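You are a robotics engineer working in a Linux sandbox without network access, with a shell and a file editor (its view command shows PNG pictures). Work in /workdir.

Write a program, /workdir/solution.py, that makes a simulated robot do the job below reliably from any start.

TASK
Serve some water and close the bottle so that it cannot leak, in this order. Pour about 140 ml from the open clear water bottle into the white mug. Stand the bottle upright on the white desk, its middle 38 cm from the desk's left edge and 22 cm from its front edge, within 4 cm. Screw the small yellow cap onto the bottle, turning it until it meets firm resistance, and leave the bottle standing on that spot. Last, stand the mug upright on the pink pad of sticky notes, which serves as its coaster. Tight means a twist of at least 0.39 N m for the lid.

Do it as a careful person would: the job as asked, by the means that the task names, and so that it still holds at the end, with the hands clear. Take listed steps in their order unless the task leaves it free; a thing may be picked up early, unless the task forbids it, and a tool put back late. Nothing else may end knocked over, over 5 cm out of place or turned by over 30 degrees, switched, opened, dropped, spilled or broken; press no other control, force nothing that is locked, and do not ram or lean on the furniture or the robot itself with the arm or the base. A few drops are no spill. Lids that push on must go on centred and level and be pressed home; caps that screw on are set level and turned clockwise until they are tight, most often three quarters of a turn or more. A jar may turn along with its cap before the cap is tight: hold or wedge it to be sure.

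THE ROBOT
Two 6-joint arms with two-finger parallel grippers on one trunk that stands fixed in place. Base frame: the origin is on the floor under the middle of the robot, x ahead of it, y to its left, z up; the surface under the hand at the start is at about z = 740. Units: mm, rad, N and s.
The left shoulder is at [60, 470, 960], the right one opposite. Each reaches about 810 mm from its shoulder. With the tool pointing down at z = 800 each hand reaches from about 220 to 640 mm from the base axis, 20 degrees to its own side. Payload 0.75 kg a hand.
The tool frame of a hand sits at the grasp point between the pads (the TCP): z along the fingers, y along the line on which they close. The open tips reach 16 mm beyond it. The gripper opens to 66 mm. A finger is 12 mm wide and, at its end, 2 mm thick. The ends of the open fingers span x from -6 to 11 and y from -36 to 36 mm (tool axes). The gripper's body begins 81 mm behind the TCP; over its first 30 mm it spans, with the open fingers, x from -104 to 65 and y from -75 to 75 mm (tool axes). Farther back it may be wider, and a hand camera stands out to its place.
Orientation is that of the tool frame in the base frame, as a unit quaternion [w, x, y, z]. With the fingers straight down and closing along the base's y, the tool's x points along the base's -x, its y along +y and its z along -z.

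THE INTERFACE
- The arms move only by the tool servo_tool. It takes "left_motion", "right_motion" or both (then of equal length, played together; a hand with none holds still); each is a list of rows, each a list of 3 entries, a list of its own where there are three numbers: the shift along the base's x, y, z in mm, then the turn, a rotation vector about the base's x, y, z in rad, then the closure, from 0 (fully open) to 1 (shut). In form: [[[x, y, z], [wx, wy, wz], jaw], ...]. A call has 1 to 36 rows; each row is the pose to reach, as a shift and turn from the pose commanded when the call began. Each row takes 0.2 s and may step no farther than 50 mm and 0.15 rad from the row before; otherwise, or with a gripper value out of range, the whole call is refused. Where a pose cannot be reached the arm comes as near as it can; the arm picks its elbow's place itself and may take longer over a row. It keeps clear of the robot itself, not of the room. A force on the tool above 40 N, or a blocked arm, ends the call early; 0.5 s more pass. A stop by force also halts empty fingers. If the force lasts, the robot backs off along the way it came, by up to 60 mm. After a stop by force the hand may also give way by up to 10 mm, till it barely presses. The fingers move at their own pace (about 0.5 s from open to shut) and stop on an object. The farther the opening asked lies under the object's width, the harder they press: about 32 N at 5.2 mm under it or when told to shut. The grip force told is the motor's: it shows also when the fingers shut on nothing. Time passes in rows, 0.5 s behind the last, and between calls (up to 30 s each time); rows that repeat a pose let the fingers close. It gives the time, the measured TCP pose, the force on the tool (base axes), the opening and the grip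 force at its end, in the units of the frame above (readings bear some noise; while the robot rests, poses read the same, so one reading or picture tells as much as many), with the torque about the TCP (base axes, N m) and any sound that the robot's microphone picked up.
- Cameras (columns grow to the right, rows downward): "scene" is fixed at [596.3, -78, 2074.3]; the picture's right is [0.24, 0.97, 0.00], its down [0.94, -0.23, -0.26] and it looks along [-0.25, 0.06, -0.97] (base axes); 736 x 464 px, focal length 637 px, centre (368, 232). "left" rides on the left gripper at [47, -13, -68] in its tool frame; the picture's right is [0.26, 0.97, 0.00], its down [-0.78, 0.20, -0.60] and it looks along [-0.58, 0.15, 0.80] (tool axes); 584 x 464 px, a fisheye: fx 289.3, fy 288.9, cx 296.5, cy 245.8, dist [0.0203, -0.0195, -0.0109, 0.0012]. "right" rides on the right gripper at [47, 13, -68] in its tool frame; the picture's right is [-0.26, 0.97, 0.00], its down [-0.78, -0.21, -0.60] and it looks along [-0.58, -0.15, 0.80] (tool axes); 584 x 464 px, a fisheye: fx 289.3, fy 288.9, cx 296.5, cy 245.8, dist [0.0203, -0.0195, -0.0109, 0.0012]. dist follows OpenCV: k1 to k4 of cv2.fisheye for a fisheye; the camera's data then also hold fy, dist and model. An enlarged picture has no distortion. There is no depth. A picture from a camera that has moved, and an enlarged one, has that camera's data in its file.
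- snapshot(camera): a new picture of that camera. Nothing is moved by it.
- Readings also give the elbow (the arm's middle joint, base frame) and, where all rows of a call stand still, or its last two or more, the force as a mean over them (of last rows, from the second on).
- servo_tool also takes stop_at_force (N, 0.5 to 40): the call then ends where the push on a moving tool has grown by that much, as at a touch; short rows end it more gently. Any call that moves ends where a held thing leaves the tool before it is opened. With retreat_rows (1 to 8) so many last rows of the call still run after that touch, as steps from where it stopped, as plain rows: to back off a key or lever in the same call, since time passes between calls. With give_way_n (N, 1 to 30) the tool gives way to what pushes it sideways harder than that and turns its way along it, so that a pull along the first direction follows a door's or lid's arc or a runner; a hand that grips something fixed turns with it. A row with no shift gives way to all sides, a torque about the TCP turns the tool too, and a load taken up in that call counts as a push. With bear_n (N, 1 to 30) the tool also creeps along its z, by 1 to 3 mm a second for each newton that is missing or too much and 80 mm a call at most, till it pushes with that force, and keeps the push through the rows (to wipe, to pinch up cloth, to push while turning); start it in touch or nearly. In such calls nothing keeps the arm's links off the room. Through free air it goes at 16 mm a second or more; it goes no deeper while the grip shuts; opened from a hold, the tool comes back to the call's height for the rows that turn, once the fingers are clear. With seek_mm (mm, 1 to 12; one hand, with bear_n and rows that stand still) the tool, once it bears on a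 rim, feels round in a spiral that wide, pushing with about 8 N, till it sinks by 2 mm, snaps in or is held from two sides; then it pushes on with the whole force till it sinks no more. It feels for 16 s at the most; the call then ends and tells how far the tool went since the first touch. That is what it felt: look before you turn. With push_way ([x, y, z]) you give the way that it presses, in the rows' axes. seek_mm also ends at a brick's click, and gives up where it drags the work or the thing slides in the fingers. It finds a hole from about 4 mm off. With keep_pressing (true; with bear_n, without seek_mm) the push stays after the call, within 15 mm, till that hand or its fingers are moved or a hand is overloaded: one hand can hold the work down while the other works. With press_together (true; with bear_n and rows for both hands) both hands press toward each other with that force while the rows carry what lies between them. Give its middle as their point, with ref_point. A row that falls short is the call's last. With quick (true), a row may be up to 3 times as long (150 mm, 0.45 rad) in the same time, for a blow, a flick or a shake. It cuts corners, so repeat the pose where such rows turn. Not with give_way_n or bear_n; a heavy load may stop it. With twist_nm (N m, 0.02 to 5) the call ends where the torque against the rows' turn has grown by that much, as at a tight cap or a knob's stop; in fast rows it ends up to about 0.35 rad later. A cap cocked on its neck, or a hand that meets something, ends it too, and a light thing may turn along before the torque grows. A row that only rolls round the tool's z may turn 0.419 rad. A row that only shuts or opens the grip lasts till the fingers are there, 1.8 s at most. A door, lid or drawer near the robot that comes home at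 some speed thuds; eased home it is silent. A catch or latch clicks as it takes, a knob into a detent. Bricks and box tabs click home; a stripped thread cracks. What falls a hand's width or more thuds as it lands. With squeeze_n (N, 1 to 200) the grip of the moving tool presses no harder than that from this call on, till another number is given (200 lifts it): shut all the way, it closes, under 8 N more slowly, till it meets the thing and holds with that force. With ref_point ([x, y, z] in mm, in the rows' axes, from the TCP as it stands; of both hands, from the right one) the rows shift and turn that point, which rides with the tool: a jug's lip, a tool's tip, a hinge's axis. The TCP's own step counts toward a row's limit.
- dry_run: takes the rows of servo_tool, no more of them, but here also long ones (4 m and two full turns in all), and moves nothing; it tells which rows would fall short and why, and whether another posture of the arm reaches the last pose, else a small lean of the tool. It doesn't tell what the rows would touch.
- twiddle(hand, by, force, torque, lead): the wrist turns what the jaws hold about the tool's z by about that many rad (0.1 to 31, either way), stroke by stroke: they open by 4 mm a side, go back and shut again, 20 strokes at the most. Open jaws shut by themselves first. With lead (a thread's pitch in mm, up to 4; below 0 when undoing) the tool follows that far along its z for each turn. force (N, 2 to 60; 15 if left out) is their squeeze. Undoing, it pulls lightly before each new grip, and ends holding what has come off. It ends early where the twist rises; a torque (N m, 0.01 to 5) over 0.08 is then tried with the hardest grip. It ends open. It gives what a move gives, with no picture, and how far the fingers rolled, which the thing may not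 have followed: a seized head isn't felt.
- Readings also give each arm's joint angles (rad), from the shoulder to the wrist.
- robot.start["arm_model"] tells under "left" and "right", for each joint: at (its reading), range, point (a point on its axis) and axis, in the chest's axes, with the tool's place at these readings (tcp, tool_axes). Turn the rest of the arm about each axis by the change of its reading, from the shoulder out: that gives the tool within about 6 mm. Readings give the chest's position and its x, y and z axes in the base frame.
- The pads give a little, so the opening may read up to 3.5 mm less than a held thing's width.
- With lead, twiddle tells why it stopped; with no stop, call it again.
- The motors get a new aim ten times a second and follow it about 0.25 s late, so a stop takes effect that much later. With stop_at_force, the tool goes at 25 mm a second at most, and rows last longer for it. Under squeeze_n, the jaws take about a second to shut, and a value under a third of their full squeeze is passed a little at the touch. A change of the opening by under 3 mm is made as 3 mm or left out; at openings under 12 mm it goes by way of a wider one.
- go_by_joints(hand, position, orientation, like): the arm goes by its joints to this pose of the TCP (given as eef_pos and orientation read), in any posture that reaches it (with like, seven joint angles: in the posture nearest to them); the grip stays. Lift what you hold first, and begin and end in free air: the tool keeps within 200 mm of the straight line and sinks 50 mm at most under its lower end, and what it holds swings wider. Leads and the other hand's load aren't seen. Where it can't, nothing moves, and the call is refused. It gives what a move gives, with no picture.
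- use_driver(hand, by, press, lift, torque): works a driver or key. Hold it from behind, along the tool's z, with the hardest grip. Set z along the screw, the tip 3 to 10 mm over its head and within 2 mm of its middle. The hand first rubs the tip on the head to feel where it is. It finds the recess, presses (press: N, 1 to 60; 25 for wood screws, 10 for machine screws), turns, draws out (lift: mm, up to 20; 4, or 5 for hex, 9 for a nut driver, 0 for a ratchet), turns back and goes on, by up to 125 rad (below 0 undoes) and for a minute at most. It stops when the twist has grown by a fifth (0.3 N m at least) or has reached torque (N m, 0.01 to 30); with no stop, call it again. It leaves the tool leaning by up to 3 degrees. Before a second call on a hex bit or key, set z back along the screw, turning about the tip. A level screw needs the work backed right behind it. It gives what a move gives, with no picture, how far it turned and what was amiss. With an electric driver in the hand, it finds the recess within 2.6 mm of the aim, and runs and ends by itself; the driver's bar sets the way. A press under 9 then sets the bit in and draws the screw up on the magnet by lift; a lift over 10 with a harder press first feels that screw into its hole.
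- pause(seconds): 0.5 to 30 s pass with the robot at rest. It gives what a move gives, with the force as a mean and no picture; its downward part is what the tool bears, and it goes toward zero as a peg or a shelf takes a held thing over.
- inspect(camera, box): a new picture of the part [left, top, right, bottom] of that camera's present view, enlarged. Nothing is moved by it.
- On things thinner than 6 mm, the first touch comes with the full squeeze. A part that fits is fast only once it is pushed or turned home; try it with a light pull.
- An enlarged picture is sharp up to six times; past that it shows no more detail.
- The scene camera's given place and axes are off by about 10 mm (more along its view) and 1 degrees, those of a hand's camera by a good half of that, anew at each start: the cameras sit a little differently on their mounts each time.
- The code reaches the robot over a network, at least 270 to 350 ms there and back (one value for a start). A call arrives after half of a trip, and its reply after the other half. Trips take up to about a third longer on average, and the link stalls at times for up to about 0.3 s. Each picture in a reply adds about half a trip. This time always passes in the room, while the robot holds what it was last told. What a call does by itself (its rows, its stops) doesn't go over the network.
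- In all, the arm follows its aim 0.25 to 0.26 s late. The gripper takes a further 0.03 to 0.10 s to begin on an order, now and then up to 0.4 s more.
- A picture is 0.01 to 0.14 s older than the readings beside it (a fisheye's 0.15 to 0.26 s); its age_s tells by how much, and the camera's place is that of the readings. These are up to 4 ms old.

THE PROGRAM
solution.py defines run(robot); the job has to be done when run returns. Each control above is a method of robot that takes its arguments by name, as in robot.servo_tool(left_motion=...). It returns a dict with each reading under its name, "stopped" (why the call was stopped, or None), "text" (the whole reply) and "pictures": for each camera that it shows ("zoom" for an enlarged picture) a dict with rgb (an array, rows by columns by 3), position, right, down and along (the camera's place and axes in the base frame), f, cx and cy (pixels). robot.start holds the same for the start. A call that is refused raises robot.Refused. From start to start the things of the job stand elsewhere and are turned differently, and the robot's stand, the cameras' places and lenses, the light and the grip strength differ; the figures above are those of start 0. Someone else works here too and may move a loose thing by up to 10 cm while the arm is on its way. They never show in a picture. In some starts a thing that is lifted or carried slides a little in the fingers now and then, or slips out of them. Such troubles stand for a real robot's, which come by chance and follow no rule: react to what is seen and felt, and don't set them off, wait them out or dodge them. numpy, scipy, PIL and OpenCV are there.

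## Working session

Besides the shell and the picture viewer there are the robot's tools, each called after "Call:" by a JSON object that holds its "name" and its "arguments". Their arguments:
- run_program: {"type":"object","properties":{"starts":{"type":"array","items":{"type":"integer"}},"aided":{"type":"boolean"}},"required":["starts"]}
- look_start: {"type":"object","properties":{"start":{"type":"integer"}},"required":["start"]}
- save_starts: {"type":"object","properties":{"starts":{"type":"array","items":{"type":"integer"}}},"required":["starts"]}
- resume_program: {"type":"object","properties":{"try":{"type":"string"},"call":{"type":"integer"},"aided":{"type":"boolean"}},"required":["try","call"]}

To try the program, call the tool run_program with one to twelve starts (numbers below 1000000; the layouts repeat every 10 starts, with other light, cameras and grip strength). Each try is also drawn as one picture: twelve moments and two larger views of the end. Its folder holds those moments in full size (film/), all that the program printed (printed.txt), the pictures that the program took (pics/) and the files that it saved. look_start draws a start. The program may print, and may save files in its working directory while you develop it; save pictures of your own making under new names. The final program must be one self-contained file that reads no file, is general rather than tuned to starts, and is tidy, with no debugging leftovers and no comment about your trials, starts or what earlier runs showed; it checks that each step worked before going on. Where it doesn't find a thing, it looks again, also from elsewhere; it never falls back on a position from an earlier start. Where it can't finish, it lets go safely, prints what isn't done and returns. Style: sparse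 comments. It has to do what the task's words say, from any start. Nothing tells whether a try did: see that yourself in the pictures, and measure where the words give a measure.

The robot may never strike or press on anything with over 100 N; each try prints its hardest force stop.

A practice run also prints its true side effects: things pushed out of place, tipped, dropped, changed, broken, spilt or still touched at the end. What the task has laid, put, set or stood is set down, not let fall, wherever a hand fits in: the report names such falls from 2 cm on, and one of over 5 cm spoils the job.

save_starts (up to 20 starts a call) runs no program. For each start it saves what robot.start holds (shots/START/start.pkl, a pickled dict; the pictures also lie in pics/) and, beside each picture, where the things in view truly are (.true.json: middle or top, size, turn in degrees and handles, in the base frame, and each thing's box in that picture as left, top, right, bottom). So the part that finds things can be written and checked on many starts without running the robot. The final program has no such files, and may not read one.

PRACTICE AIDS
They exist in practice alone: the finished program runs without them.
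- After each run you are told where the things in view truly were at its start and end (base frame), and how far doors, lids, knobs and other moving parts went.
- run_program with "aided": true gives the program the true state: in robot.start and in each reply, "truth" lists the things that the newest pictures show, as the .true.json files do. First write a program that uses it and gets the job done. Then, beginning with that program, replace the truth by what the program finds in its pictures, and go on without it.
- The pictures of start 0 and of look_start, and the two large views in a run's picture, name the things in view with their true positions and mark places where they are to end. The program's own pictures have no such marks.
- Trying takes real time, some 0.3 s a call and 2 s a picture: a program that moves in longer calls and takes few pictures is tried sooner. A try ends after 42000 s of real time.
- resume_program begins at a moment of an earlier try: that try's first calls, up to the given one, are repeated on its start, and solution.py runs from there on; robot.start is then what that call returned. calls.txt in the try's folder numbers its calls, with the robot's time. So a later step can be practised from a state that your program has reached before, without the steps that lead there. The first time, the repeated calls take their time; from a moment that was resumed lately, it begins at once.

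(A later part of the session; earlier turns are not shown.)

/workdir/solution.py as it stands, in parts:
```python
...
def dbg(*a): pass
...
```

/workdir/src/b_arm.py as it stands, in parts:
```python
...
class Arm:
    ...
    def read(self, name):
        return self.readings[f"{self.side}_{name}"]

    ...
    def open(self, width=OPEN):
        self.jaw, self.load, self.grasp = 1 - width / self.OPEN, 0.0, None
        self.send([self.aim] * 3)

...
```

```bash
cd /workdir; cat src/a_geo.py src/b_arm.py
```

```text
import itertools
import math
from contextlib import suppress
from functools import partial

import cv2
import numpy as np
from scipy import ndimage
from scipy.spatial import KDTree
from scipy.spatial.transform import Rotation

DEG = math.pi / 180
X, Y, UP = np.eye(3)


class Failed(Exception):
    pass


# ---------------------------------------------------------------- geometry (all of it takes stacks)

def norm(v):
    return np.linalg.norm(v, axis=-1)


def unit(v):
    return np.asarray(v, float) / (norm(v)[..., None] + 1e-12)


def times(k, v):
    return np.asarray(k, float)[..., None] * v


def apply(R, v):
    return np.einsum("...ij,...j->...i", R, v)


def inverse(R):
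    return np.swapaxes(R, -1, -2)


def rot(axis, angle=1.0):
    w = times(angle, axis)
    return Rotation.from_rotvec(w.reshape(-1, 3)).as_matrix().reshape(w.shape + (3,))


def log(R):
    return Rotation.from_matrix(R).as_rotvec()


def heading(angle):
    return times(np.cos(angle), X) + times(np.sin(angle), Y)


def bearing(v):
    return np.arctan2(v[..., 1], v[..., 0])


def wrap(angle):
    return (angle + math.pi) % (2 * math.pi) - math.pi


def flat(v):
    return np.asarray(v, float) * [1, 1, 0]


def circle(n):
    return heading(np.arange(n) * 2 * math.pi / n)


def grid(*axes):
    return np.stack(np.meshgrid(*axes, indexing="ij"), -1).astype(float)


def choices(*axes):
    return grid(*axes).reshape(-1, len(axes)).T


def tool_axes(azimuth, pitch, roll=0.0):
    """Tool pointing along the azimuth and down by the pitch; at roll 0 its camera is underneath."""
    return rot(UP, azimuth) @ rot(Y, np.add(pitch, math.pi / 2)) @ rot(UP, roll)


def between(poses, step, turn):
    """Poses on the straight lines from one given pose to the next."""
    ps, Rs = [poses[0][0][None]], [poses[0][1][None]]
    for (p0, R0), (p1, R1) in zip(poses, poses[1:]):
        w = log(R1 @ R0.T)
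        part = np.linspace(0, 1, 1 + max(1, math.ceil(norm(p1 - p0) / step), math.ceil(norm(w) / turn)))[1:]
        ps.append(p0 + times(part, p1 - p0))
        Rs.append(rot(w, part) @ R0)
    return np.concatenate(ps), np.concatenate(Rs)


class Chain:
    """An arm's kinematics, with the elbow up and the wrist bent one way."""
    UPPER, FOREARM, HAND = np.array([59.5, 0, 300]), 300.0, 199.8
    REACH = norm(UPPER) + FOREARM

    def __init__(self, start, side):
        model, used = start["arm_model"][side], [0, 1, 3, 4, 5, 6]
        self.range, self.offsets = np.array(model["range"])[used].T, np.zeros(6)
        self.shoulder = np.add(model["point"][1], np.round(start["chest position"]))
        self.spin = UP * np.sign(model["axis"][0][2])

    def frames(self, q):
        R1 = rot(self.spin, q[..., 0])
        R3 = R1 @ rot(Y, q[..., 1] + q[..., 2])
        R4 = R3 @ rot(self.spin, q[..., 3])
        R = R4 @ rot(Y, q[..., 4]) @ rot(self.spin, q[..., 5])
        elbow = self.shoulder + R1 @ rot(Y, q[..., 1]) @ self.UPPER
        wrist = elbow + R3[..., 2] * self.FOREARM
        axes = np.stack([R1 @ self.spin, R1 @ Y, R1 @ Y, R3 @ self.spin, R4 @ Y, R @ self.spin], -2)
        points = np.stack(np.broadcast_arrays(self.shoulder, self.shoulder, elbow, wrist, wrist, wrist), -2)
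        return wrist + R[..., 2] * self.HAND, R, axes, points

    def fk(self, q):
        return self.frames(q)[:2]

    def ik(self, p, R):
        """The posture for a pose, and its ease: how far it is from the limits, on a scale like mm."""
        w = p - R[..., 2] * self.HAND - self.shoulder
        out, up, far, upper = norm(w[..., :2]), w[..., 2], norm(w), norm(self.UPPER)
        lean = np.arctan2(out, up) - np.arccos(np.clip((upper ** 2 + far ** 2 - self.FOREARM ** 2) / (2 * upper * far), -1, 1))
        pitch = np.arctan2(out - upper * np.sin(lean), up - upper * np.cos(lean))
        q2, s = lean - math.atan2(self.UPPER[0], self.UPPER[2]), self.spin[2]
        W = inverse(rot(UP, bearing(w)) @ rot(Y, pitch)) @ R
        q = np.stack(np.broadcast_arrays(
            s * bearing(w), q2, pitch - q2, s * np.arctan2(W[..., 1, 2], W[..., 0, 2]),
            np.arccos(np.clip(W[..., 2, 2], -1, 1)), s * np.arctan2(W[..., 2, 1], -W[..., 2, 0])), -1)
        low, high = self.range + self.offsets
        limits = np.minimum(q - low, high - q).min(-1)
        return q, np.minimum(self.REACH - 6 - far, 2 * np.minimum(limits / DEG - 3, q[..., 4] / DEG - 11))


class View:
    """A picture with the place and axes (right, down, along) of its camera."""

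    def __init__(self, picture):
        self.rgb = picture["rgb"]
        self.p = np.array(picture["position"], float)
        self.R = Rotation.from_matrix(np.column_stack([picture[k] for k in ("right", "down", "along")])).as_matrix()
        self.f = np.array([picture["f"], picture.get("fy", picture["f"])])
        self.dist = np.r_[picture["dist"][::-1], 1] if picture.get("model") == "fisheye" else None
        self.c = np.array([picture["cx"], picture["cy"]]) - (0.5 if self.dist is None else 0)
        self.hidden = np.zeros(self.rgb.shape[:2], bool)

    def pixels(self, points):
        d = (np.asarray(points, float) - self.p) @ self.R
        if self.dist is None:
            return self.c + self.f * d[..., :2] / np.maximum(d[..., 2:], 1e-3)
        r = norm(d[..., :2])[..., None] + 1e-9
        angle = np.minimum(np.arctan2(r, d[..., 2:]), 1.35)
        return self.c + self.f * angle * np.polyval(self.dist, angle ** 2) * d[..., :2] / r

    def own_rays(self, pixels):
        m = (np.asarray(pixels, float) - self.c) / self.f
        r = angle = norm(m)[..., None] + 1e-12
        for _ in range(8):
            angle = r / np.polyval(self.dist, angle ** 2)
        return np.concatenate([np.sin(angle) * m / r, np.cos(angle)], -1)

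    def sample(self, image, points):
        """The image at a table of points; NaN where they can't be seen."""
        uv = self.pixels(points).astype(np.float32)
        image = np.where(self.hidden, np.nan, image).astype(np.float32)
        return cv2.remap(image, uv[..., 0], uv[..., 1], cv2.INTER_LINEAR, borderValue=math.nan)


# ---------------------------------------------------------------- room and arms

AMPLE = 35.0  # mm of clearance beyond which more is no better


class Room:
    """What the arms keep clear of: a height map of the clutter, and the job's things as upright cylinders."""
    CELL = 10.0
    CELLS = grid(np.arange(0, 800, CELL), np.arange(-700, 600, CELL), np.arange(5, 360, CELL))
    TALLEST = 215
    # Top and radius of each cylinder, from the thing's place: that of its ring, its rim or its middle.
    SHAPES = {"bottle": [(-50, 32), (-25, 24), (20, 17)], "mug": [(2, 40)], "cap": [(7, 17)], "pad": [(0, 50)]}

    def __init__(self):
        self.desk, self.places, self.handle, self.lost = 740.0, {}, None, set()
        self.fill(np.full(self.CELLS.shape[:2], self.TALLEST))

    def fill(self, heights):
        self.field = (ndimage.distance_transform_edt(self.CELLS[..., 2] > heights[..., None]) - 0.5) * self.CELL

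    def cylinders(self, ignore):
        for name, place in self.places.items():
            for up, radius in self.SHAPES[name] if name not in ignore else ():
                yield place + UP * up, radius + 100 * (name in self.lost)
        if "mug" in self.places and "handle" not in ignore:
            top = self.places["mug"] - UP * 5
            yield from [(top, 78)] if self.handle is None else [(top + heading(self.handle) * r, 11) for r in (50, 67)]

    def distance(self, points, ignore=()):
        index = (points - self.CELLS[0, 0, 0] - UP * self.desk) / self.CELL
        gap = ndimage.map_coordinates(self.field, np.moveaxis(index, -1, 0), order=1, mode="nearest")
        gap += np.maximum(index[..., 2] - self.field.shape[2], 0) * self.CELL
        for top, radius in self.cylinders(ignore):
            out, up = norm(points[..., :2] - top[:2]) - radius, points[..., 2] - top[2]
            gap = np.minimum(gap, np.hypot(np.maximum(out, 0), np.maximum(up, 0)) + np.minimum(np.maximum(out, up), 0))
        return gap


class Grasp:
    """How a thing is held: the tool's pose in the frame of the thing, whose turn in the room is called W."""
    HULLS = {"bottle": [(-170, 33), (-135, 33), (-100, 32), (-68, 31), (-32, 21), (0, 17)],
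             "mug": [(-25, 46), (-65, 44)], "cap": [(0, 17)]}

    # The TCP's places for two looks on the way: how far back and how high for the first, how high for the second.
    LOOKS = {"bottle": (100, 72, 37), "mug": (0, 130, 55), "cap": (0, 160, 62)}

    def __init__(self, name, offset, R, opening):
        self.name, self.offset, self.R, self.opening, self.handle = name, np.array(offset, float), R, opening, None

    def tool(self, place, W):
        p = place + apply(W, self.offset)
        return p, np.broadcast_to(W @ self.R, p.shape + (3,))

    def approach(self, place, W):
        """Five poses: those of the two looks, and on down to the grasp."""
        back, far, near = np.subtract(self.LOOKS[self.name], [0, self.offset[2], self.offset[2]])
        way = -self.R[:, 2] if self.name == "cap" else UP
        shifts, W = np.vstack([far * way - back * X, times(np.linspace(near, 0, 4), way)]), W[..., None, :, :]
        return self.tool(place[..., None, :] + apply(W, shifts), W)

    def thing(self, p, R):
        return p - apply(R @ self.R.T, self.offset), R @ self.R.T

    def balls(self):
        hull = np.array([(0, 0, up, radius) for up, radius in self.HULLS[self.name]], float)
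        if self.handle is not None:
            hull = np.vstack([hull] + [np.r_[heading(self.handle) * 58 - UP * down, 20] for down in (25, 55)])
        return np.c_[(hull[:, :3] - self.offset) @ self.R, hull[:, 3]]


class Arm:
    """One arm. Its poses and postures are true ones: the readings corrected by the calibration."""
    # Balls (x, y, z, radius) round a finger and the hand in tool axes, and along the forearm.
    FINGER = np.array([(3, 2, 10, 6), (3, 6, -5, 9), (3, 10, -20, 13), (18, 14, -50, 16), (-18, 14, -50, 16)])
    BODY = np.array([(x, y, -88, 20) for x in (-10, 10) for y in (-62, -31, 0, 31, 62)] + [
        (50, 13, -84, 17), (50, -13, -84, 17), (-92, 0, -118, 35), (-50, 0, -128, 22),
        (-10, 0, -125, 38), (0, 0, -165, 38), (0, 0, -200, 42)])
    FOREARM = np.array([(0.17, 42), (0.33, 42), (0.5, 32), (0.67, 32), (0.83, 32), (1, 45)])
    # How far each joint sags per N m, and the half width of its friction band.
    SAG = np.array([0, -0.195, -0.09, -0.6, -0.65, 0]) * DEG
    BAND = np.array([0.2, 0.7, 0.4, 0.17, 0.27, 0.27]) * DEG
    BAND_PER_NM = np.array([0, 0.06, 0.03, 0.2, 0.1, 0]) * DEG
    OPEN = 66.0

    def __init__(self, robot, readings, room, side):
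        self.robot, self.readings, self.room, self.side = robot, readings, room, side
        self.chain, self.other = Chain(robot.start, side), None
        self.error = np.zeros(12)  # joint offsets, then the camera's turn and shift on its mount
        self.jaw, self.load, self.grasp = 0.0, 0.0, None
        self.aim, self.adrift = self.told(), True  # the pose last commanded, and whether it is only a guess
        self.goal, self.way = self.joints(), np.zeros(6)
        self.lens, self.fingers = None, None

    def call(self, control, **arguments):
        reply = getattr(self.robot, control)(**arguments)
        self.readings.update(reply)
        return reply

    def read(self, name):
        return self.readings[f"{self.side}_{name}"]

    def told(self):
        w, x, y, z = self.read("orientation")
        return np.array(self.read("eef_pos"), float), Rotation.from_quat([x, y, z, w]).as_matrix()

    def joints(self):
        return self.chain.ik(*self.told())[0] + self.error[:6]

    def pose(self):
        return self.chain.fk(self.joints())

    # -- camera

    def camera_pose(self, view, error):
        p, R = self.chain.fk(view.q + error[:6])
        return p + R @ (view.mount[0] + error[9:]), R @ rot(error[6:9]) @ view.mount[1]

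    def look(self, box=None):
        if box is None:
            view = View(self.robot.snapshot(camera=self.side)["pictures"][self.side])
        else:
            view = View(self.robot.inspect(camera=self.side, box=[int(v) for v in box])["pictures"]["zoom"])
        p, R = self.told()
        view.arm, view.q, view.mount = self, self.chain.ik(p, R)[0], (R.T @ (view.p - p), R.T @ view.R)
        view.p, view.R = self.camera_pose(view, self.error)
        if box is None and self.fingers is not None:
            view.hidden = self.fingers
        return view

    def zoom(self, point, radius):
        """An enlarged picture of a ball round the point."""
        (p0, R0), (p, R) = self.chain.fk(self.lens.q + self.error[:6]), self.pose()
        point = p0 + R0 @ R.T @ (point - p)
        half = np.clip(self.lens.f[0] * radius / norm(point - self.lens.p), 40, 160)
        centre = np.clip(self.lens.pixels(point), half, np.subtract(self.lens.rgb.shape[1::-1], half))
        return self.look(np.r_[centre - half, centre + half])

    def vantage(self, target, distance, R):
        """Where the TCP has to be for the camera to see the target between the fingers."""
        return target - apply(R, self.lens.mount[0] + times(distance, self.lens.mount[1][:, 2]))

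    # -- planning

    def balls(self, q, grasp=None, opening=None):
        grasp = grasp or self.grasp
        finger = self.FINGER + [0, (opening or self.read("grip_width")) / 2, 0, 0]
        hand = np.vstack([grasp.balls() if grasp else np.zeros((0, 4)), finger, finger * [1, -1, 1, 1], self.BODY])
        p, R, _, points = self.chain.frames(q)
        forearm = points[..., 3:4, :] + self.FOREARM[:, :1] * (points[..., 2:3, :] - points[..., 3:4, :])
        centres = np.concatenate([p[..., None, :] + hand[:, :3] @ inverse(R), forearm], -2)
        return centres, np.r_[hand[:, 3], self.FOREARM[:, 1]]

    def clearance(self, q, ignore=(), grasp=None, opening=None, other=None):
        """The gap to the room and to the other arm, which may be given as the balls that it will sweep."""
        centres, radii = self.balls(q, grasp, opening)
        carried = [g.name for g in (grasp, self.grasp, self.other.grasp) if g]
        gap = self.room.distance(centres, [*ignore, *carried] + ["handle"] * ("mug" in carried))
        body = -len(self.BODY) - len(self.FOREARM)
        gap[..., body:] = np.minimum(gap[..., body:], centres[..., body:, 2] - self.room.desk)
        if "other arm" not in ignore:
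            theirs, sizes = other or self.other.balls(self.other.joints())
            for size in np.unique(sizes):
                gap = np.minimum(gap, KDTree(theirs[..., sizes == size, :].reshape(-1, 3)).query(centres)[0] - size)
        return (gap - radii).min(-1)

    def margins(self, p, R, **room):
        """The least ease or clearance along each of a stack of paths."""
        q, ease = self.chain.ik(p, R)
        margin = np.minimum(ease.min(-1), AMPLE)
        margin[np.abs(np.diff(q, axis=-2)).max((-1, -2), initial=0) > 2.5] = -AMPLE
        good = margin > 0
        if good.any():
            margin[good] = np.minimum(margin[good], self.clearance(q[good], **room).min(-1))
        return margin

    # -- moving

    def friction(self, q):
        """Middle and half width of the band within which each joint's aim may lie without moving it."""
        p, R, axes, points = self.chain.frames(q)
        shoulder, elbow, wrist = (points[..., i, :] for i in (1, 2, 3))
        torque = np.zeros(q.shape)
        for place, kg, joints in (((shoulder + elbow) / 2, 0.8, 2), ((elbow + wrist) / 2, 0.75, 3),
                                  (wrist + R[..., 2] * 70, 0.85, 6), (p, self.load, 6)):
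            moment = np.cross(place[..., None, :] - points, -0.0098 * kg * UP)
            torque += (axes * moment).sum(-1) * (np.arange(6) < joints)
        return self.SAG * torque, self.BAND + self.BAND_PER_NM * np.abs(torque)

    def resting(self):
        """The aim under which the arm stays where it is without pressing."""
        q = self.joints() - self.error[:6]
        return self.chain.fk(q + self.friction(q)[0])

    def send(self, aims, **options):
        """Plays poses, given as they would be read. Returns why it was stopped, or None."""
        ps, Rs = between([self.aim] + list(aims), 45, 0.14)
        for first in range(1, len(ps), 36):
            p, R = ps[first:first + 36], Rs[first:first + 36]
            rows = [[d.tolist(), w.tolist(), self.jaw] for d, w in zip(p - self.aim[0], log(R @ self.aim[1].T))]
            reply = self.call("servo_tool", **{f"{self.side}_motion": rows}, **options)
            self.aim = p[-1], R[-1]
            if reply["stopped"]:
                for arm in (self, self.other):
                    arm.aim, arm.adrift = arm.resting(), True
                return reply["stopped"]
            if "out of reach" in reply["text"]:
                self.aim, self.adrift = self.resting(), True
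                raise Failed(f"the {self.side} hand fell short")

    def anchor(self):
        """Rows count from the pose last commanded; going to a pose by the joints makes that one known."""
        p, R = self.resting()
        with suppress(self.robot.Refused):
            self.call("go_by_joints", hand=self.side, position=p.tolist(), like=self.read("joint angles"),
                      orientation=np.roll(Rotation.from_matrix(R).as_quat(), 1).tolist())
            self.aim, self.adrift = (p, R), False

    def drive(self, path, onward=False, **options):
        """Goes along postures, with each moving joint's aim leading by its friction.

        It starts from where the arm is or, going onward, from where the last drive was to end."""
        q = np.vstack([self.goal if onward else self.joints(), path]) - self.error[:6]
        way = np.tile(self.way * onward, (len(q), 1))
        for i, step in enumerate(np.diff(q, axis=0)):
            way[i + 1] = np.where(np.abs(step) > 0.01 * DEG, np.sign(step), way[i])
        way[0] = 0.7 * way[1]
        middle, half = self.friction(q)
        aims = q + middle + way * half
        aims = aims[1:] if onward else np.where(np.ptp(q, axis=0) < 0.06 * DEG, self.chain.ik(*self.aim)[0], aims)
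        stopped = self.send(zip(*self.chain.fk(aims)), **options)
        self.goal, self.way = self.joints() if stopped else path[-1], way[-1]
        return stopped

    def follow(self, poses, step=20.0, turn=0.1, onward=False, **options):
        """Goes straight through the poses; a stop is a failure unless one was asked for."""
        q, ease = self.chain.ik(*between([self.chain.fk(self.goal) if onward else self.pose(), *poses], step, turn))
        if ease[1:].min() < -6 or np.abs(np.diff(q, axis=0)).max() > 1.5:
            raise Failed(f"the {self.side} hand can't reach {np.round(self.chain.fk(q[-1])[0])}")
        stopped = self.drive(q[1:], onward, **options)
        if stopped and not options:
            raise Failed(stopped)
        return stopped

    def shift(self, by, step=20.0):
        p, R = self.pose()
        self.follow([(p + by, R)], step)

    def travel(self, p, R, **room):
        """Goes by the joints to a pose, raising the arm on the way as far as that is needed."""
        start, (goal, ease) = self.joints(), self.chain.ik(p, R)
        best = (math.inf, None)
        for a, b, order in itertools.product((0, 0.15, 0.35, 0.7), (0, 0.15, 0.35, 0.7), range(3)):
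            first, last = start - np.eye(6)[1] * a, goal - np.eye(6)[1] * b
            via = [first, np.r_[first[:3], last[3:]], np.r_[last[:3], first[3:]]][order]
            corners = [start, first, via, last, goal]
            path = np.vstack([np.linspace(u, v, 1 + math.ceil((np.abs(v - u) / [.06, .06, .07, .12, .12, .13]).max()))[1:]
                              for u, v in zip(corners, corners[1:])] + [goal])
            gap = self.clearance(np.vstack([start, path]), **room)
            cost = len(path) + (np.maximum(AMPLE + 10 - gap, 0) ** 2).sum() / 20
            if gap.min() > min(8, gap[0] - 2, gap[-1] - 2) and cost < best[0]:
                best = cost, path
            if gap.min() > AMPLE + 10:
                break
        if ease < -3 or best[1] is None:
            raise Failed(f"the {self.side} hand finds no clear way to {np.round(p)}")
        stopped = self.drive(best[1])
        if stopped:
            raise Failed(stopped)

    def trim(self, point, within=0.5, tries=4):
        """Brings the TCP sideways onto a point close by with the wrist alone, which has the least friction."""
        aim, extra = self.chain.ik(*self.aim)[0], np.zeros(3)
        for _ in range(tries):
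            q = self.joints()
            tip, R, axes, points = self.chain.frames(q)
            miss = R[:, :2].T @ (point - tip)
            if norm(miss) < within:
                break
            change = np.linalg.solve(R[:, :2].T @ np.cross(axes[3:5], tip - points[3:5]).T, miss)
            change = np.r_[change, -change[0] * math.cos(q[4])]
            way = np.where(np.abs(change) > 0.06 * DEG, np.sign(change), 0)
            middle, half = self.friction(q)
            extra = np.where(extra * way > 0, extra, 0)
            aim[3:] = (q - self.error[:6] + middle)[3:] + change + way * half[3:] * 0.9 + extra
            self.send([self.chain.fk(aim)] * 2)
            extra += ((q - self.joints())[3:] + change) * 0.7

    def feel(self):
        """Presses down lightly and feels round till what is held sinks into its seat."""
        self.send([self.aim] * 2, bear_n=4, seek_mm=6, push_way=[0, 0, -1])
        self.aim, self.adrift = self.resting(), True

    def relax(self):
        """Stops pressing on whatever the hand touches."""
        self.send([self.resting()] * 2)

    def withdraw(self):
        """Opens the fingers a little and lifts them straight up, clear of the job's things."""
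        self.relax()
        self.open(min(self.read("grip_width") + 18, self.OPEN))
        p, R = self.pose()
        above = p + times(np.arange(10, self.room.desk + 260 - p[2], 10), UP)
        above = above[np.logical_and.accumulate(self.chain.ik(above, R)[1] > -4)]
        if len(above):
            self.follow([(above[-1], R)], step=15)

    def open(self, width=OPEN):
        self.jaw, self.load, self.grasp = 1 - width / self.OPEN, 0.0, None
        self.send([self.aim] * 3)

    def shut(self, newtons):
        self.jaw = 1.0
        self.send([self.aim] * 6, squeeze_n=newtons)
        return self.read("grip_width")
```

```bash
cd /workdir; cat src/c_cal.py src/d_see.py; cat src/devrec.py src/t_dev.py src/offline.py src/fake.py
```

```text
# ---------------------------------------------------------------- calibration

# Places (mm) and azimuth, pitch and roll (degrees) from which the hands survey the desk, and where they wait.
SURVEY = {
    "right": [(300, -200, 1130, 10, 50, -10), (290, 20, 1110, 40, 50, -30), (390, -10, 1080, 30, 70, -40),
              (470, -220, 1070, 70, 90, 0), (440, -170, 1120, 80, 50, 10), (290, -120, 1060, 80, 50, 10),
              (330, -160, 1080, 90, 50, 100), (480, -50, 1080, 10, 50, 100), (290, -30, 1080, -30, 90, 0)],
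    "left": [(430, 70, 1110, -20, 70, -80), (310, 80, 1070, -10, 50, 10), (280, 230, 1100, -40, 50, -40),
             (290, 80, 1130, -100, 50, -70), (330, 30, 1050, -70, 90, 0), (440, 0, 1100, -10, 50, 100),
             (430, 210, 1070, -80, 50, 60), (300, 150, 1070, -60, 50, 50), (470, 230, 1100, -70, 50, -30)],
}
PARK = {"right": (330, -430, 1130, 10, 90, 0), "left": (290, 340, 1130, -30, 90, 0)}
ERROR_SPREAD = np.r_[np.array([1, 0.7, 0.8, 2.5, 2.5, 2.5, 0.6, 0.6, 0.6]) * DEG, 6, 6, 6]


def station(spec):
    return np.array(spec[:3], float), tool_axes(*np.array(spec[3:]) * DEG)


def features(view):
    grey = cv2.cvtColor(view.rgb, cv2.COLOR_RGB2GRAY)
    keys, codes = cv2.SIFT_create(1500, contrastThreshold=0.02).detectAndCompute(grey, np.uint8(~view.hidden))
    return view.own_rays(np.array([k.pt for k in keys]) - 0.25), np.sqrt(codes / codes.sum(1, keepdims=True))


def matches(a, b):
    likeness = a[1] @ b[1].T
    best, top = likeness.argmax(1), np.partition(likeness, -2, axis=1)[:, -2:]
    sure = (1 - top[:, 1] < 0.56 * (1 - top[:, 0])) & (likeness.argmax(0)[best] == np.arange(len(best)))
    pairs = np.hstack([a[0][sure], b[0][best[sure]]])
    return pairs[norm(pairs[:, :3] - pairs[:, 3:]) > 0.015]


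def finger_mask(views):
    """The part of a camera's picture that its own fingers and rim hide: it is dark wherever the camera looks."""
    greys = np.array([cv2.blur(v.rgb.max(2), (5, 5)) / np.percentile(v.rgb, 85) for v in views])
    dark = ndimage.binary_opening(np.sort(greys, axis=0)[-2] < 0.3, iterations=2)
    parts = ndimage.label(dark)[0]
    border = np.r_[parts[-3], parts[:, 2], parts[:, -3]]
    return ndimage.binary_dilation(np.isin(parts, border[border > 0]), iterations=5)


def calibrate(arms, views):
    """Fits joint offsets and camera mounts so that the rays to features shared by two views meet."""
    found = [features(v) for v in views]
    pairs = [(i, j, matches(found[i], found[j])) for i, j in itertools.combinations(range(len(views)), 2)
             if norm(views[i].p - views[j].p) > 30]
    data = np.vstack([np.c_[np.tile([i, j], (len(m), 1)), m] for i, j, m in pairs if len(m) >= 10] + [np.zeros((0, 8))])
    if len(data) < 200:
        raise Failed("the cameras see too little to be calibrated")
    first, second = data[:, :2].T.astype(int)

    def misses(x):
        errors = dict(zip(arms, x.reshape(2, 12) * ERROR_SPREAD))
        p, R = map(np.array, zip(*[v.arm.camera_pose(v, errors[v.arm]) for v in views]))
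        a, b = apply(R[first], data[:, 2:5]), apply(R[second], data[:, 5:])
        base = unit(p[first] - p[second])
        ta, tb = np.cross(base, a), np.cross(base, b)
        return (ta * b).sum(1) / np.hypot(norm(ta), norm(tb))

    x = np.zeros(24)
    for scale in np.r_[np.geomspace(0.06, 0.002, 14), [0.002] * 5]:
        miss = misses(x)
        J = np.column_stack([(misses(x + d) - miss) / 1e-3 for d in np.eye(24) * 1e-3])
        weight = 1 / (2 * scale * (1 + (miss / scale) ** 2)) ** 2
        x -= np.linalg.solve(J.T @ (J * weight[:, None]) + np.eye(24), J.T @ (weight * miss) + x)
    for arm, error in zip(arms, x.reshape(2, 12) * ERROR_SPREAD):
        arm.error, arm.chain.offsets = error, error[:6]
    for view in views:
        view.p, view.R = view.arm.camera_pose(view, view.arm.error)
    dbg("calibration", np.mean(np.abs(misses(x)) < 0.004), len(data))
    if np.mean(np.abs(misses(x)) < 0.004) < 0.3:
        raise Failed("the views don't agree")


# ---------------------------------------------------------------- seeing

def channels(view):
    return cv2.split(cv2.GaussianBlur(view.rgb.astype(np.float32), (0, 0), 0.8))


def yellowness(view):
    r, g, b = channels(view)
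    return np.clip((np.minimum(r, g) - b - 0.5 * np.maximum(0.7 * r - g, 0)) / (np.maximum(r, g) + 15), 0.15, 0.55) * 6


def pinkness(view):
    r, g, b = channels(view)
    return (np.minimum((r + b) / 2, np.minimum(r, b) + 10) - g) / (r + 80)


def lightness(view):
    return np.log(sum(channels(view)) + 20) * 6


def plan_cells(centre, span, cell):
    """A level table of points round a centre."""
    return grid(*[np.arange(-s, s + 1, cell) for s in np.broadcast_to(span, 2)], [0])[:, :, 0] + centre


def median_over(views, image, cells):
    stack = np.ma.masked_invalid([view.sample(image(view), cells) for view in views])
    return np.ma.median(stack, axis=0).filled(np.nan)


class Round:
    """A round thing, known by the outline along which an image is higher inside than outside."""

    def __init__(self, image, radius, thickness, height, clear, above=0):
        self.image, self.radius, self.thickness = image, radius, thickness
        self.height, self.clear, self.above = height, clear, above

    def outline(self, sight, axis):
        """Points on the outline of a short cylinder seen along the sight, and the way out from each."""
        out = circle(48) @ Rotation.align_vectors([axis], [UP])[0].as_matrix().T
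        points = out * self.radius - times(np.sign((sight @ axis) * (out @ sight)), axis * self.thickness / 2)
        way = unit(np.cross(np.cross(axis, out), sight))
        return points + axis * self.above, times(np.sign((points * way).sum(1)), way)

    def locate(self, views, guess, span, W=np.eye(3)):
        """The best place within the span of the guess, along the thing's axes, and how clear the outline is there."""
        images, best, span = [self.image(v) for v in views], np.array(guess, float), np.array(span, float)
        step = max(1.0, (np.prod(2 * span + 1) * len(views) / 12000) ** (1 / np.count_nonzero(span)))
        while True:
            places = best + choices(*[np.arange(-(s // step), s // step + 1) * step for s in span]).T @ W.T
            score, seen = np.zeros(len(places)), np.zeros(len(places))
            for view, image in zip(views, images):
                points, way = self.outline(best - view.p, W[:, 2])
                gap = max(0.8, 0.7 * step, 1.3 * norm(best - view.p) / view.f[0])
                inner, outer = (view.sample(image, places[:, None] + points + way * gap * k) for k in (-1, 1))
                rise = np.tanh(inner - outer)
                score += np.nan_to_num(np.maximum(rise, -0.3 * rise)).mean(1)
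                seen += np.isfinite(rise).mean(1)
            score /= np.maximum(seen, max(1, 0.4 * len(views)))
            best = places[score.argmax()]
            if step < 0.25:
                return best, score.max()
            span, step = np.minimum(span, 2.1 * step), step / 2.5

    def search(self, views, centre, span, depth):
        """Tries the likeliest few places of a wide, level field."""
        cell, border = 1.5, 30
        cells = plan_cells(centre, np.add(span, border * cell), cell)
        points, way = self.outline(-UP, UP)
        reach = min(3, self.thickness / 2)
        steps = np.round(np.stack([points - way * reach, points + way * (reach + 1)], 1)[::2, :, :2] / cell).astype(int)
        rows, columns = np.subtract(cells.shape[:2], 2 * border)
        votes = np.zeros((rows, columns))
        for view in views:
            image, score = view.sample(self.image(view), cells), 0
            for pair in steps + border:
                inner, outer = (image[i:i + rows, j:j + columns] for i, j in pair)
                score = score + np.fmin(np.fmax(inner - outer, -0.2), 0.7)
            votes += ndimage.maximum_filter(np.maximum(score, 0), 3 + 2 * (len(views) > 1))
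        peaks = np.argwhere((votes == ndimage.maximum_filter(votes, 21)) & (votes > 0))
        peaks = peaks[np.argsort(-votes[tuple(peaks.T)])[:4]] + border
        return max([self.locate(views, cells[i, j], (6, 6, depth)) for i, j in peaks] + [(centre, 0)], key=lambda f: f[1])


class Rim(Round):
    def outline(self, sight, axis):
        out = circle(60)
        way = unit(np.cross(np.cross(UP, out), unit(sight) * 250 + out * self.radius))
        return np.vstack([out * self.radius + way * k * self.thickness / 2 for k in (1, -1)]), np.vstack([way, -way])


# Each with the height of its middle when it stands on the desk, and the score from which it counts as seen.
RING = Round(yellowness, 15.5, 4.6, 198.4, 0.25)  # the yellow ring under the bottle's thread
CAPPED = Round(yellowness, 15.3, 18.5, 198.4, 0.35, above=7.3)  # that ring and the cap on top of it
CAP = Round(yellowness, 15.2, 10.5, 6.5, 0.45)
RIM = Rim(lightness, 37.8, 3.1, 93.5, 0.4)


def find_pad(views, centre, span):
    """The middle of a square of the pad's size that is pinker than what lies round it, or None."""
    cells = plan_cells(centre, span, 2)
    pink = median_over(views, pinkness, cells)
    pink = np.where(np.isnan(pink), np.percentile(pink[np.isfinite(pink)].tolist() + [0], 30), pink)
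    inside, around = ndimage.minimum_filter(ndimage.uniform_filter(pink, 5), 17), ndimage.uniform_filter(pink, 71)
    rise = ndimage.uniform_filter(inside - around, 5)
    peaks = np.argwhere((rise == ndimage.maximum_filter(rise, 31)) & (rise > 0.008))
    for peak in map(tuple, peaks[np.argsort(-rise[tuple(peaks.T)])[:5]]):
        parts = ndimage.label(ndimage.binary_opening(pink > around[peak] + 0.45 * rise[peak], iterations=2))[0]
        blob = np.argwhere(parts == parts[peak])
        (i, j), sides, _ = cv2.minAreaRect(blob.astype(np.float32))
        if parts[peak] and 31 < min(sides) and max(sides) < 47 and len(blob) > 0.8 * np.prod(sides):
            return cells[round(i), round(j)]


def desk_corner(views, level):
    """The desk's front left corner, and the ways along its left and its front edge."""
    cells = plan_cells([400, 50, level], (330, 450), 2)
    light = np.nan_to_num(median_over(views, lightness, cells))
    lines = []
    for image, axis, sign in ((light, 0, 1), (light.T, 1, -1)):
        rise = np.clip(sign * (np.roll(image, -2, 0) - np.roll(image, 2, 0)), 0, 3)
        rise[:3] = rise[-3:] = 0
        n = np.arange(image.shape[1])
        sums = np.array([ndimage.map_coordinates(rise, np.broadcast_arrays(
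            np.arange(len(image))[:, None] + slope * (n - n.mean()), n), order=1).sum(1) for slope in SLOPES])
        k, i = np.unravel_index(ndimage.gaussian_filter(sums, 1).argmax(), sums.shape)
        if sums[k, i] < 200:
            raise Failed("the desk's edges weren't found")
        lines.append((np.take(cells, i, axis).mean(0), unit(np.eye(3)[1 - axis] + np.eye(3)[axis] * SLOPES[k])))
    (on_front, along_front), (on_left, along_left) = lines
    t = np.linalg.solve(np.column_stack([along_front, -along_left])[:2], (on_left - on_front)[:2])[0]
    return on_front + t * along_front, along_left, -along_front


SLOPES = np.linspace(-0.2, 0.2, 81)


def clutter(views, corner, along_left, along_front, things):
    """The heights to keep above. Dark things fill what hardly any view shows to be bright, from the desk upward."""
    cells = Room.CELLS + UP * corner[2]
    bright = 0
    for view in views:
        grey = cv2.erode(view.rgb.min(2), np.ones((3, 3), np.uint8))
        bright += view.sample(grey, cells.reshape(len(cells), -1, 3)) > 0.5 * np.percentile(view.rgb.min(2), 85)
    solid = (bright < 2).reshape(cells.shape[:3]) & (Room.CELLS[..., 2] < Room.TALLEST)
    heights = np.logical_and.accumulate(solid, axis=2).sum(2) * Room.CELL
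    back, right = (cells[:, :, 0] - corner) @ along_left, (cells[:, :, 0] - corner) @ along_front
    nearest = np.min([norm(flat(cells[:, :, 0] - place)) for place in things], axis=0)
    heights = 0.85 * ndimage.median_filter(ndimage.grey_closing(heights * (nearest > 45), 5), 9)
    heights = np.maximum(heights, 95 * (back > 460)) * (nearest > 60)
    return np.select([right < -70, cells[:, :, 0, 0] < 185, right < 0, back < 30], [300, 110, 70, 0], heights)


def handle_scores(views, rim):
    """For each of 72 directions, how clearly the top of a handle stands out there as a bright bar."""
    out = circle(72)[:, None]
    spine = rim + np.array([45, 48, 51, 54, 57, 60, 63, 66])[:, None] * out - np.array([7, 6, 6, 6, 7, 8, 10, 12])[:, None] * UP
    across, scores = np.cross(UP, out), []
    for view in views:
        light = lightness(view)
        middle, *sides = (view.sample(light, spine + across * k) for k in (0, -11, 11))
        rise = np.nan_to_num(np.tanh(2 * (middle - np.array(sides)))).mean(2)
        scores.append(rise.min(0) + 0.3 * rise.max(0))
    return np.mean(scores, 0)


def water_line(view, rim):
    """How far under the rim the mug's far wall turns bluish, and how strongly."""
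    depths = np.arange(10, 90, 0.5)[:, None]
    wall = rim + heading(bearing(rim - view.p) + np.linspace(-50, 50, 61) * DEG) * 35.3 - times(depths, UP)
    over_rim = wall + times(depths / (view.p[2] - wall[..., 2]), view.p - wall)
    r, g, b = channels(view)
    tint = view.sample(np.log((g + b) / 2 + 2) - np.log(r + 2), wall)
    tint[norm(over_rim - rim) > 33.5] = np.nan
    step = ndimage.correlate1d(tint, np.r_[-np.ones(4), 0, np.ones(4)] / 4, axis=0, mode="nearest")
    step = np.ma.median(np.ma.masked_invalid(step), axis=1).filled(0) * (np.isfinite(step).sum(1) > 12)
    return depths[step.argmax(), 0], step.max()

import pickle, time
np.set_printoptions(precision=2, suppress=True, linewidth=170)
REPLAY = None
class Rec:
    def __init__(self, robot):
        self._r = robot; self.start = robot.start; self.Refused = robot.Refused; _REC[:] = [self]; self.rec = []; self.notes = []; self.old = []
        if REPLAY:
            d = pickle.load(open(f'/workdir/runs/{REPLAY[0]}/full.pkl', 'rb')); self.start = d['start']; self.old = d['rec'][:REPLAY[1]]
    def __getattr__(self, name):
        f = getattr(self._r, name)
        def g(**kw):
            i = len(self.rec)
            if i < len(self.old):
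                assert self.old[i][0] == name, (i, name, self.old[i][0])
                self.rec.append(self.old[i]); return self.old[i][2]
            r = f(**kw); self.rec.append((name, kw, r)); return r
        return g
    def save(self, **extra):
        rec = [(n, kw, {k: v for k, v in r.items() if k != 'pictures'}) for n, kw, r in self.rec]
        pickle.dump(dict(start=self.start, rec=rec, notes=self.notes, **extra), open('rec.pkl', 'wb'))
        pickle.dump(dict(start=self.start, rec=self.rec), open('full.pkl', 'wb'))
def dump(v):
    return dict(jpg=cv2.imencode('.jpg', v.rgb, [cv2.IMWRITE_JPEG_QUALITY, 95])[1], p=v.p, R=v.R, f=v.f, c=v.c, dist=v.dist, side=v.arm.side if hasattr(v, 'arm') else 'scene', q=getattr(v, 'q', None), packed=np.packbits(v.hidden), mount=getattr(v, 'mount', None))
import builtins
_REC = []
def print(*a, **k):
    if _REC and len(_REC[0].rec) < len(_REC[0].old): return
    builtins.print(*a, **k)
def dbg(*a, **k):
    print(f"[{len(_REC[0].rec)}]" if _REC else "", *a, **k)

_run, _look, _views = run, Arm.look, []
def _looking(self, box=None):
    v = _look(self, box); _views.append((len(_REC[0].rec), v)); return v
Arm.look = _looking
def run(robot):
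    robot = Rec(robot)
    try:
        _run(robot)
    finally:
        robot.save(views=[(n, dump(v)) for n, v in _views], err={v.arm.side: v.arm.error for _, v in _views})
import sys; sys.path.insert(0,'/workdir/src')
from vw import *
import lib
from fake import Fake
D=loadrun('019_start10'); ROOMS=pickle.load(open('/workdir/rooms.pkl','rb'))
LENS={s:mk([v for v in D['V']['survey'] if v['side']==s][0]) for s in ('left','right')}
class F(Fake):
    def go_by_joints(self,**k): return dict(self.state,stopped=None)
class J(Job):
    def __init__(self,s,move=None,verbose=False):
        self.f=F(D['start']); self.f.thing={}
        super().__init__(self.f); T=lay(s); c,a,b,H=ROOMS[s]
        for arm in self.arms: arm.lens=LENS[arm.side]; arm.SAG=arm.SAG*0; arm.BAND=arm.BAND*0; arm.BAND_PER_NM=arm.BAND_PER_NM*0
        for arm in self.arms: self.park(arm)
        self.places.update(bottle=T['ring'],mug=T['rim'],cap=T['cap'],pad=T['pad']); self.room.handle=T['handle']
        if move: 
            self.places[move[0]]=self.places[move[0]]+move[1]
        self.goal=flat(T['cap'])+[120,60,738.5]; self.room.fill(H); self.room.desk=738.5; self.ml=0; self.tw=0
        for arm in self.arms:
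            def shut(n,arm=arm):
                self.f.thing[arm.side]={19:56,22:56,32:3 if self.taking=='mug' else 30}[n]
                return Arm.shut(arm,n)
            arm.shut=shut
            def opn(width=66,arm=arm):
                self.f.thing[arm.side]=0; Arm.open(arm,width)
            arm.open=opn; arm.look=lambda *a:None
        lib.find_pad=lambda *a:None
    def still_there(self,arm,name): return True
    def take(self,arm,name,plan):
        self.taking=name; g=Job.take(self,arm,name,plan); lib.print('take',arm.side,name); return g
    def see_pad(self): return True
    def align(self): pass
    def see_slide(self,way): self.left.travel(*self.plan_view(self.right.grasp.thing(*self.right.pose())[0]-UP*30,way,(45,55,65)))
    def find(self,arm,name): self.room.lost.discard(name)
    def gauge(self):
        if self.tipping: self.ml=max(self.ml,(self.tipping[2]-88)*22)
        return self.ml
    def twist(self):
        a=self.azimuth(self.right,self.right.grasp)
        if self.right.jaw==1 and self.last is not None: self.tw+=max(0,wrap(self.last-a))/DEG if abs(wrap(self.last-a))<1.1 and wrap(self.last-a)>0 else 0
        self.last=a
        return 0.05+max(0,self.tw-245)*0.025
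    last=None
    def set_down(self,arm,place,azimuth):
        g=arm.grasp; arm.follow([g.tool(place,turned(azimuth))]); self.places[g.name]=place
        if g.name=='mug': self.room.handle=None if g.handle is None else g.handle+azimuth
        lib.print('set down',g.name,place,np.degrees(azimuth))
        arm.open(g.opening); self.back_out(arm,g)
    def screw(self,stroke):
        self.info=f'lean {np.degrees(np.arccos(-self.right.grasp.R[2,2])):.0f} stroke {5*len(stroke)-5}'; Job.screw(self,stroke)
def trial(s,move=None,verbose=False):
    lib.print=print if verbose else (lambda *a,**k:None)
    j=J(s,move); t=time.time()
    for name in ('pour','stand','close','check_bottle','serve','check_bottle'):
        try: getattr(j,name)()
        except Failed as e:
            if verbose:
                import traceback; traceback.print_exc()
            return f'{name}: {e}'
    return f'ok {j.info} robot {j.f.state["time"]:.0f}s calls {j.f.calls} cpu {time.time()-t:.1f}'
if __name__=='__main__':
    for s in map(int,sys.argv[1:]): print(s,trial(s,verbose=len(sys.argv)==2))
import numpy as np, copy, pickle
from scipy.spatial.transform import Rotation
class Fake:
    """ideal kinematic robot for checking plans"""
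    class Refused(Exception): pass
    def __init__(self, start):
        self.start = start; self.state = {k: copy.copy(v) for k, v in start.items() if k != 'pictures'}
        self.aim = {}
        for s in ('left', 'right'):
            w, x, y, z = start[s + '_orientation']
            self.aim[s] = (np.array(start[s + '_eef_pos'], float), Rotation.from_quat([x, y, z, w]))
        self.rows = 0; self.calls = 0; self.log = []
    def servo_tool(self, **kw):
        self.calls += 1
        for s in ('left', 'right'):
            rows = kw.get(s + '_motion')
            if not rows: continue
            assert 1 <= len(rows) <= 36
            p0, R0 = self.aim[s]; last = (np.zeros(3), Rotation.identity())
            for d, w, j in rows:
                r = Rotation.from_rotvec(w)
                assert np.linalg.norm(np.array(d) - last[0]) <= 50 and (r * last[1].inv()).magnitude() <= 0.15 and 0 <= j <= 1
                last = np.array(d), r
                self.log.append((s, p0 + d, (r * R0).as_matrix()))
            self.rows += len(rows)
            self.aim[s] = p0 + last[0], last[1] * R0
            x, y, z, w = self.aim[s][1].as_quat()
            self.state[s + '_eef_pos'] = self.aim[s][0].tolist(); self.state[s + '_orientation'] = [w, x, y, z]
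            self.state[s + '_grip_width'] = max(66 * (1 - j), getattr(self, 'thing', {}).get(s, 0))
            self.state['time'] += 0.2 * len(rows) + 0.85
        return dict(self.state, stopped=None, text='')
    def pause(self, seconds): return dict(self.state, stopped=None, text='')
```

```bash
cd /workdir; cat > src/final.sh <<'E'
#!/bin/bash
cd /workdir/src; cat a_geo.py b_arm.py c_cal.py d_see.py e_job.py | grep -v '^ *dbg(' > ../solution.py
cd ..; python3 -c "import ast,sys; ast.parse(open('solution.py').read())" && grep -c dbg solution.py; wc solution.py; awk 'length>125' solution.py | wc -l
python3 -m pyflakes solution.py 2>/dev/null
E
sh src/final.sh; awk 'length>120' solution.py; ls /tmp/*.py dev/tmp | head -50
```

```text
0
 1443  8465 70170 solution.py
2
        lean = np.arctan2(out, up) - np.arccos(np.clip((upper ** 2 + far ** 2 - self.FOREARM ** 2) / (2 * upper * far), -1, 1))
            path = np.vstack([np.linspace(u, v, 1 + math.ceil((np.abs(v - u) / [.06, .06, .07, .12, .12, .13]).max()))[1:]
        return max([self.locate(views, cells[i, j], (6, 6, depth)) for i, j in peaks] + [(centre, 0)], key=lambda f: f[1])
    spine = rim + np.array([45, 48, 51, 54, 57, 60, 63, 66])[:, None] * out - np.array([7, 6, 6, 6, 7, 8, 10, 12])[:, None] * UP
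    return [Grasp("mug", (0, 37.4 * side, -25), tool_axes(0, pitch * DEG), 40) for pitch in (90, 75, 60) for side in (1, -1)]
        return arm.margins(*grasp.approach(place, turned(azimuths)), ignore=[grasp.name, *ignore], opening=grasp.opening)
                           penalties + np.abs(floor + rise - ends[..., 2]) / 12 + np.abs(swing), zip(range(len(p)), p, R))
            i = self.carry(arm, arm.grasp.thing(*pouring(arm.grasp, rims, azimuths, 0))[0], azimuths, margins, penalties)
        view = self.left.zoom((2 * old + ring) / 3, 56 + norm(ring - old) / 2) if self.tipping else self.left.zoom(old, 62)
                tilt += np.clip((WANTED - self.poured) / 3.2, 3.5, 22) / np.interp(tilt, [50, 70, 78, 83], [5, 7, 15, 22])
            return arm.grasp.tool(self.places["bottle"] + UP * (SEATED + height) + heading(azimuth) * out, turned(azimuth))
                return grasp.tool(place - UP * (1 + degrees / 120 + min(len(felt) / 3, 7)), turned(start - degrees * DEG))
/tmp/a1.py
/tmp/al.py
/tmp/b1.py
/tmp/c1.py
/tmp/c2.py
/tmp/d1.py
/tmp/f1.py
/tmp/f10.py
/tmp/f2.py
/tmp/f3.py
/tmp/f9.py
/tmp/g1.py
/tmp/h1.py
/tmp/lib.py
/tmp/lib5.py
/tmp/m.py
/tmp/m1.py
/tmp/m2.py
/tmp/m3.py
/tmp/mv.py
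/tmp/r1.py
/tmp/rp.py
/tmp/s.py
/tmp/s1.py
/tmp/s2.py
/tmp/s3.py
/tmp/sol024.py
/tmp/t.py
/tmp/tr.py
/tmp/v1.py
/tmp/w1.py

dev/tmp:
a1.py
c1.py
g1.py
mv.py
tr.py
v1.py
```

Call:
{"name": "run_program", "arguments": {"starts": [100,101]}}

```text
start 100: the program ran to its end; ended at 617 s after 302 calls; force stops 0; side effects: none; picture: runs/031_start100/film.png
truly, at the start (base frame, mm): water bottle middle [574.0, -49.0, 846.0], turned 119.0 degrees; mug middle [430.0, 32.0, 787.0], turned -179.0 degrees; white desk top top [580.0, -550.0, 740.0], turned -90.0 degrees; sticky notes middle [283.0, 219.0, 745.0], turned 142.0 degrees; wax heater lid middle [346.0, -294.0, 847.0], turned -90.0 degrees; wax heater middle [346.0, -294.0, 783.0], turned -90.0 degrees; lid middle [300.0, -140.0, 746.0], turned -90.0 degrees; wax heater cord middle [431.0, -308.0, 747.0]; wax heater plug middle [507.0, -297.0, 760.0], turned -72.0 degrees; round mouse mat middle [575.0, -273.0, 741.0], turned -90.0 degrees; mouse middle [608.0, -226.0, 761.0], turned -82.0 degrees; mouse cord middle [630.0, -186.0, 752.0]; silver striped mouse middle [615.0, -303.0, 761.0], turned -76.0 degrees
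truly, at the end (base frame, mm): water bottle middle [418.0, -80.0, 846.0], turned 109.0 degrees; mug middle [285.0, 232.0, 797.0], turned 78.0 degrees; white desk top top [580.0, -550.0, 740.0], turned -90.0 degrees; sticky notes middle [283.0, 219.0, 745.0], turned 142.0 degrees; wax heater lid middle [346.0, -294.0, 847.0], turned -90.0 degrees; heater dial middle [312.0, -382.0, 786.0], turned to 0.0 degrees (shut 0.0, open 240.0); wax heater middle [346.0, -294.0, 783.0], turned -90.0 degrees; lid middle [418.0, -80.0, 950.0], turned 153.0 degrees; wax heater cord middle [431.0, -308.0, 747.0]; bag of terminals middle [397.0, -636.0, 787.0], turned -90.0 degrees; wax heater plug middle [507.0, -297.0, 760.0], turned -72.0 degrees
truly, parts that move: heater dial turns from 0 (shut) to 240 (open) degrees: 0 at the start, 0 to 0 on the way, 0 at the end; carton flap turns from 0 (shut) to 170 (open) degrees: 26.9 at the start, 26.9 to 26.9 on the way, 26.9 at the end
The mug holds about 140 ml.
Trouble while closing the bottle: the cap didn't go on the neck
Trouble while standing the mug on the pad: stopped in row 13 (left hand): the held thing left the tool; the commanded pose is now the measured one
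Done.

start 101: the program ran to its end; ended at 440 s after 223 calls; force stops 0; side effects: none; picture: runs/031_start101/film.png
truly, at the start (base frame, mm): water bottle middle [468.0, -136.0, 846.0], turned -86.0 degrees; mug middle [375.0, 53.0, 787.0], turned -170.0 degrees; white desk top top [580.0, -550.0, 740.0], turned -90.0 degrees; sticky notes middle [305.0, 196.0, 745.0], turned 42.0 degrees; wax heater lid middle [346.0, -294.0, 847.0], turned -90.0 degrees; wax heater middle [346.0, -294.0, 783.0], turned -90.0 degrees; lid middle [300.0, -140.0, 746.0], turned -90.0 degrees; heater dial middle [312.0, -382.0, 786.0], turned to 0.0 degrees (shut 0.0, open 240.0); wax heater cord middle [431.0, -308.0, 747.0]; wax heater plug middle [506.0, -297.0, 760.0], turned -72.0 degrees; round mouse mat middle [575.0, -273.0, 741.0], turned -90.0 degrees; mouse middle [608.0, -226.0, 761.0], turned -82.0 degrees; screw middle [528.0, 55.0, 742.0], turned -83.0 degrees; mouse cord middle [630.0, -186.0, 752.0]; silver striped mouse middle [615.0, -303.0, 761.0], turned -76.0 degrees
truly, at the end (base frame, mm): water bottle middle [407.0, -76.0, 846.0], turned -70.0 degrees; mug middle [298.0, 177.0, 797.0], turned -106.0 degrees; white desk top top [580.0, -550.0, 740.0], turned -90.0 degrees; sticky notes middle [305.0, 196.0, 745.0], turned 42.0 degrees; wax heater lid middle [346.0, -294.0, 847.0], turned -90.0 degrees; heater dial middle [312.0, -382.0, 786.0], turned to 0.0 degrees (shut 0.0, open 240.0); wax heater middle [346.0, -294.0, 783.0], turned -90.0 degrees; lid middle [407.0, -76.0, 950.0], turned 112.0 degrees; bag of terminals middle [397.0, -636.0, 787.0], turned -90.0 degrees; wax heater cord middle [431.0, -308.0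, 747.0]; wax heater plug middle [506.0, -297.0, 760.0], turned -72.0 degrees
truly, parts that move: heater dial turns from 0 (shut) to 240 (open) degrees: 0 at the start, 0 to 0 on the way, 0 at the end; carton flap turns from 0 (shut) to 170 (open) degrees: 26.9 at the start, 26.9 to 26.9 on the way, 26.9 at the end
The mug holds about 144 ml.
Done.
```

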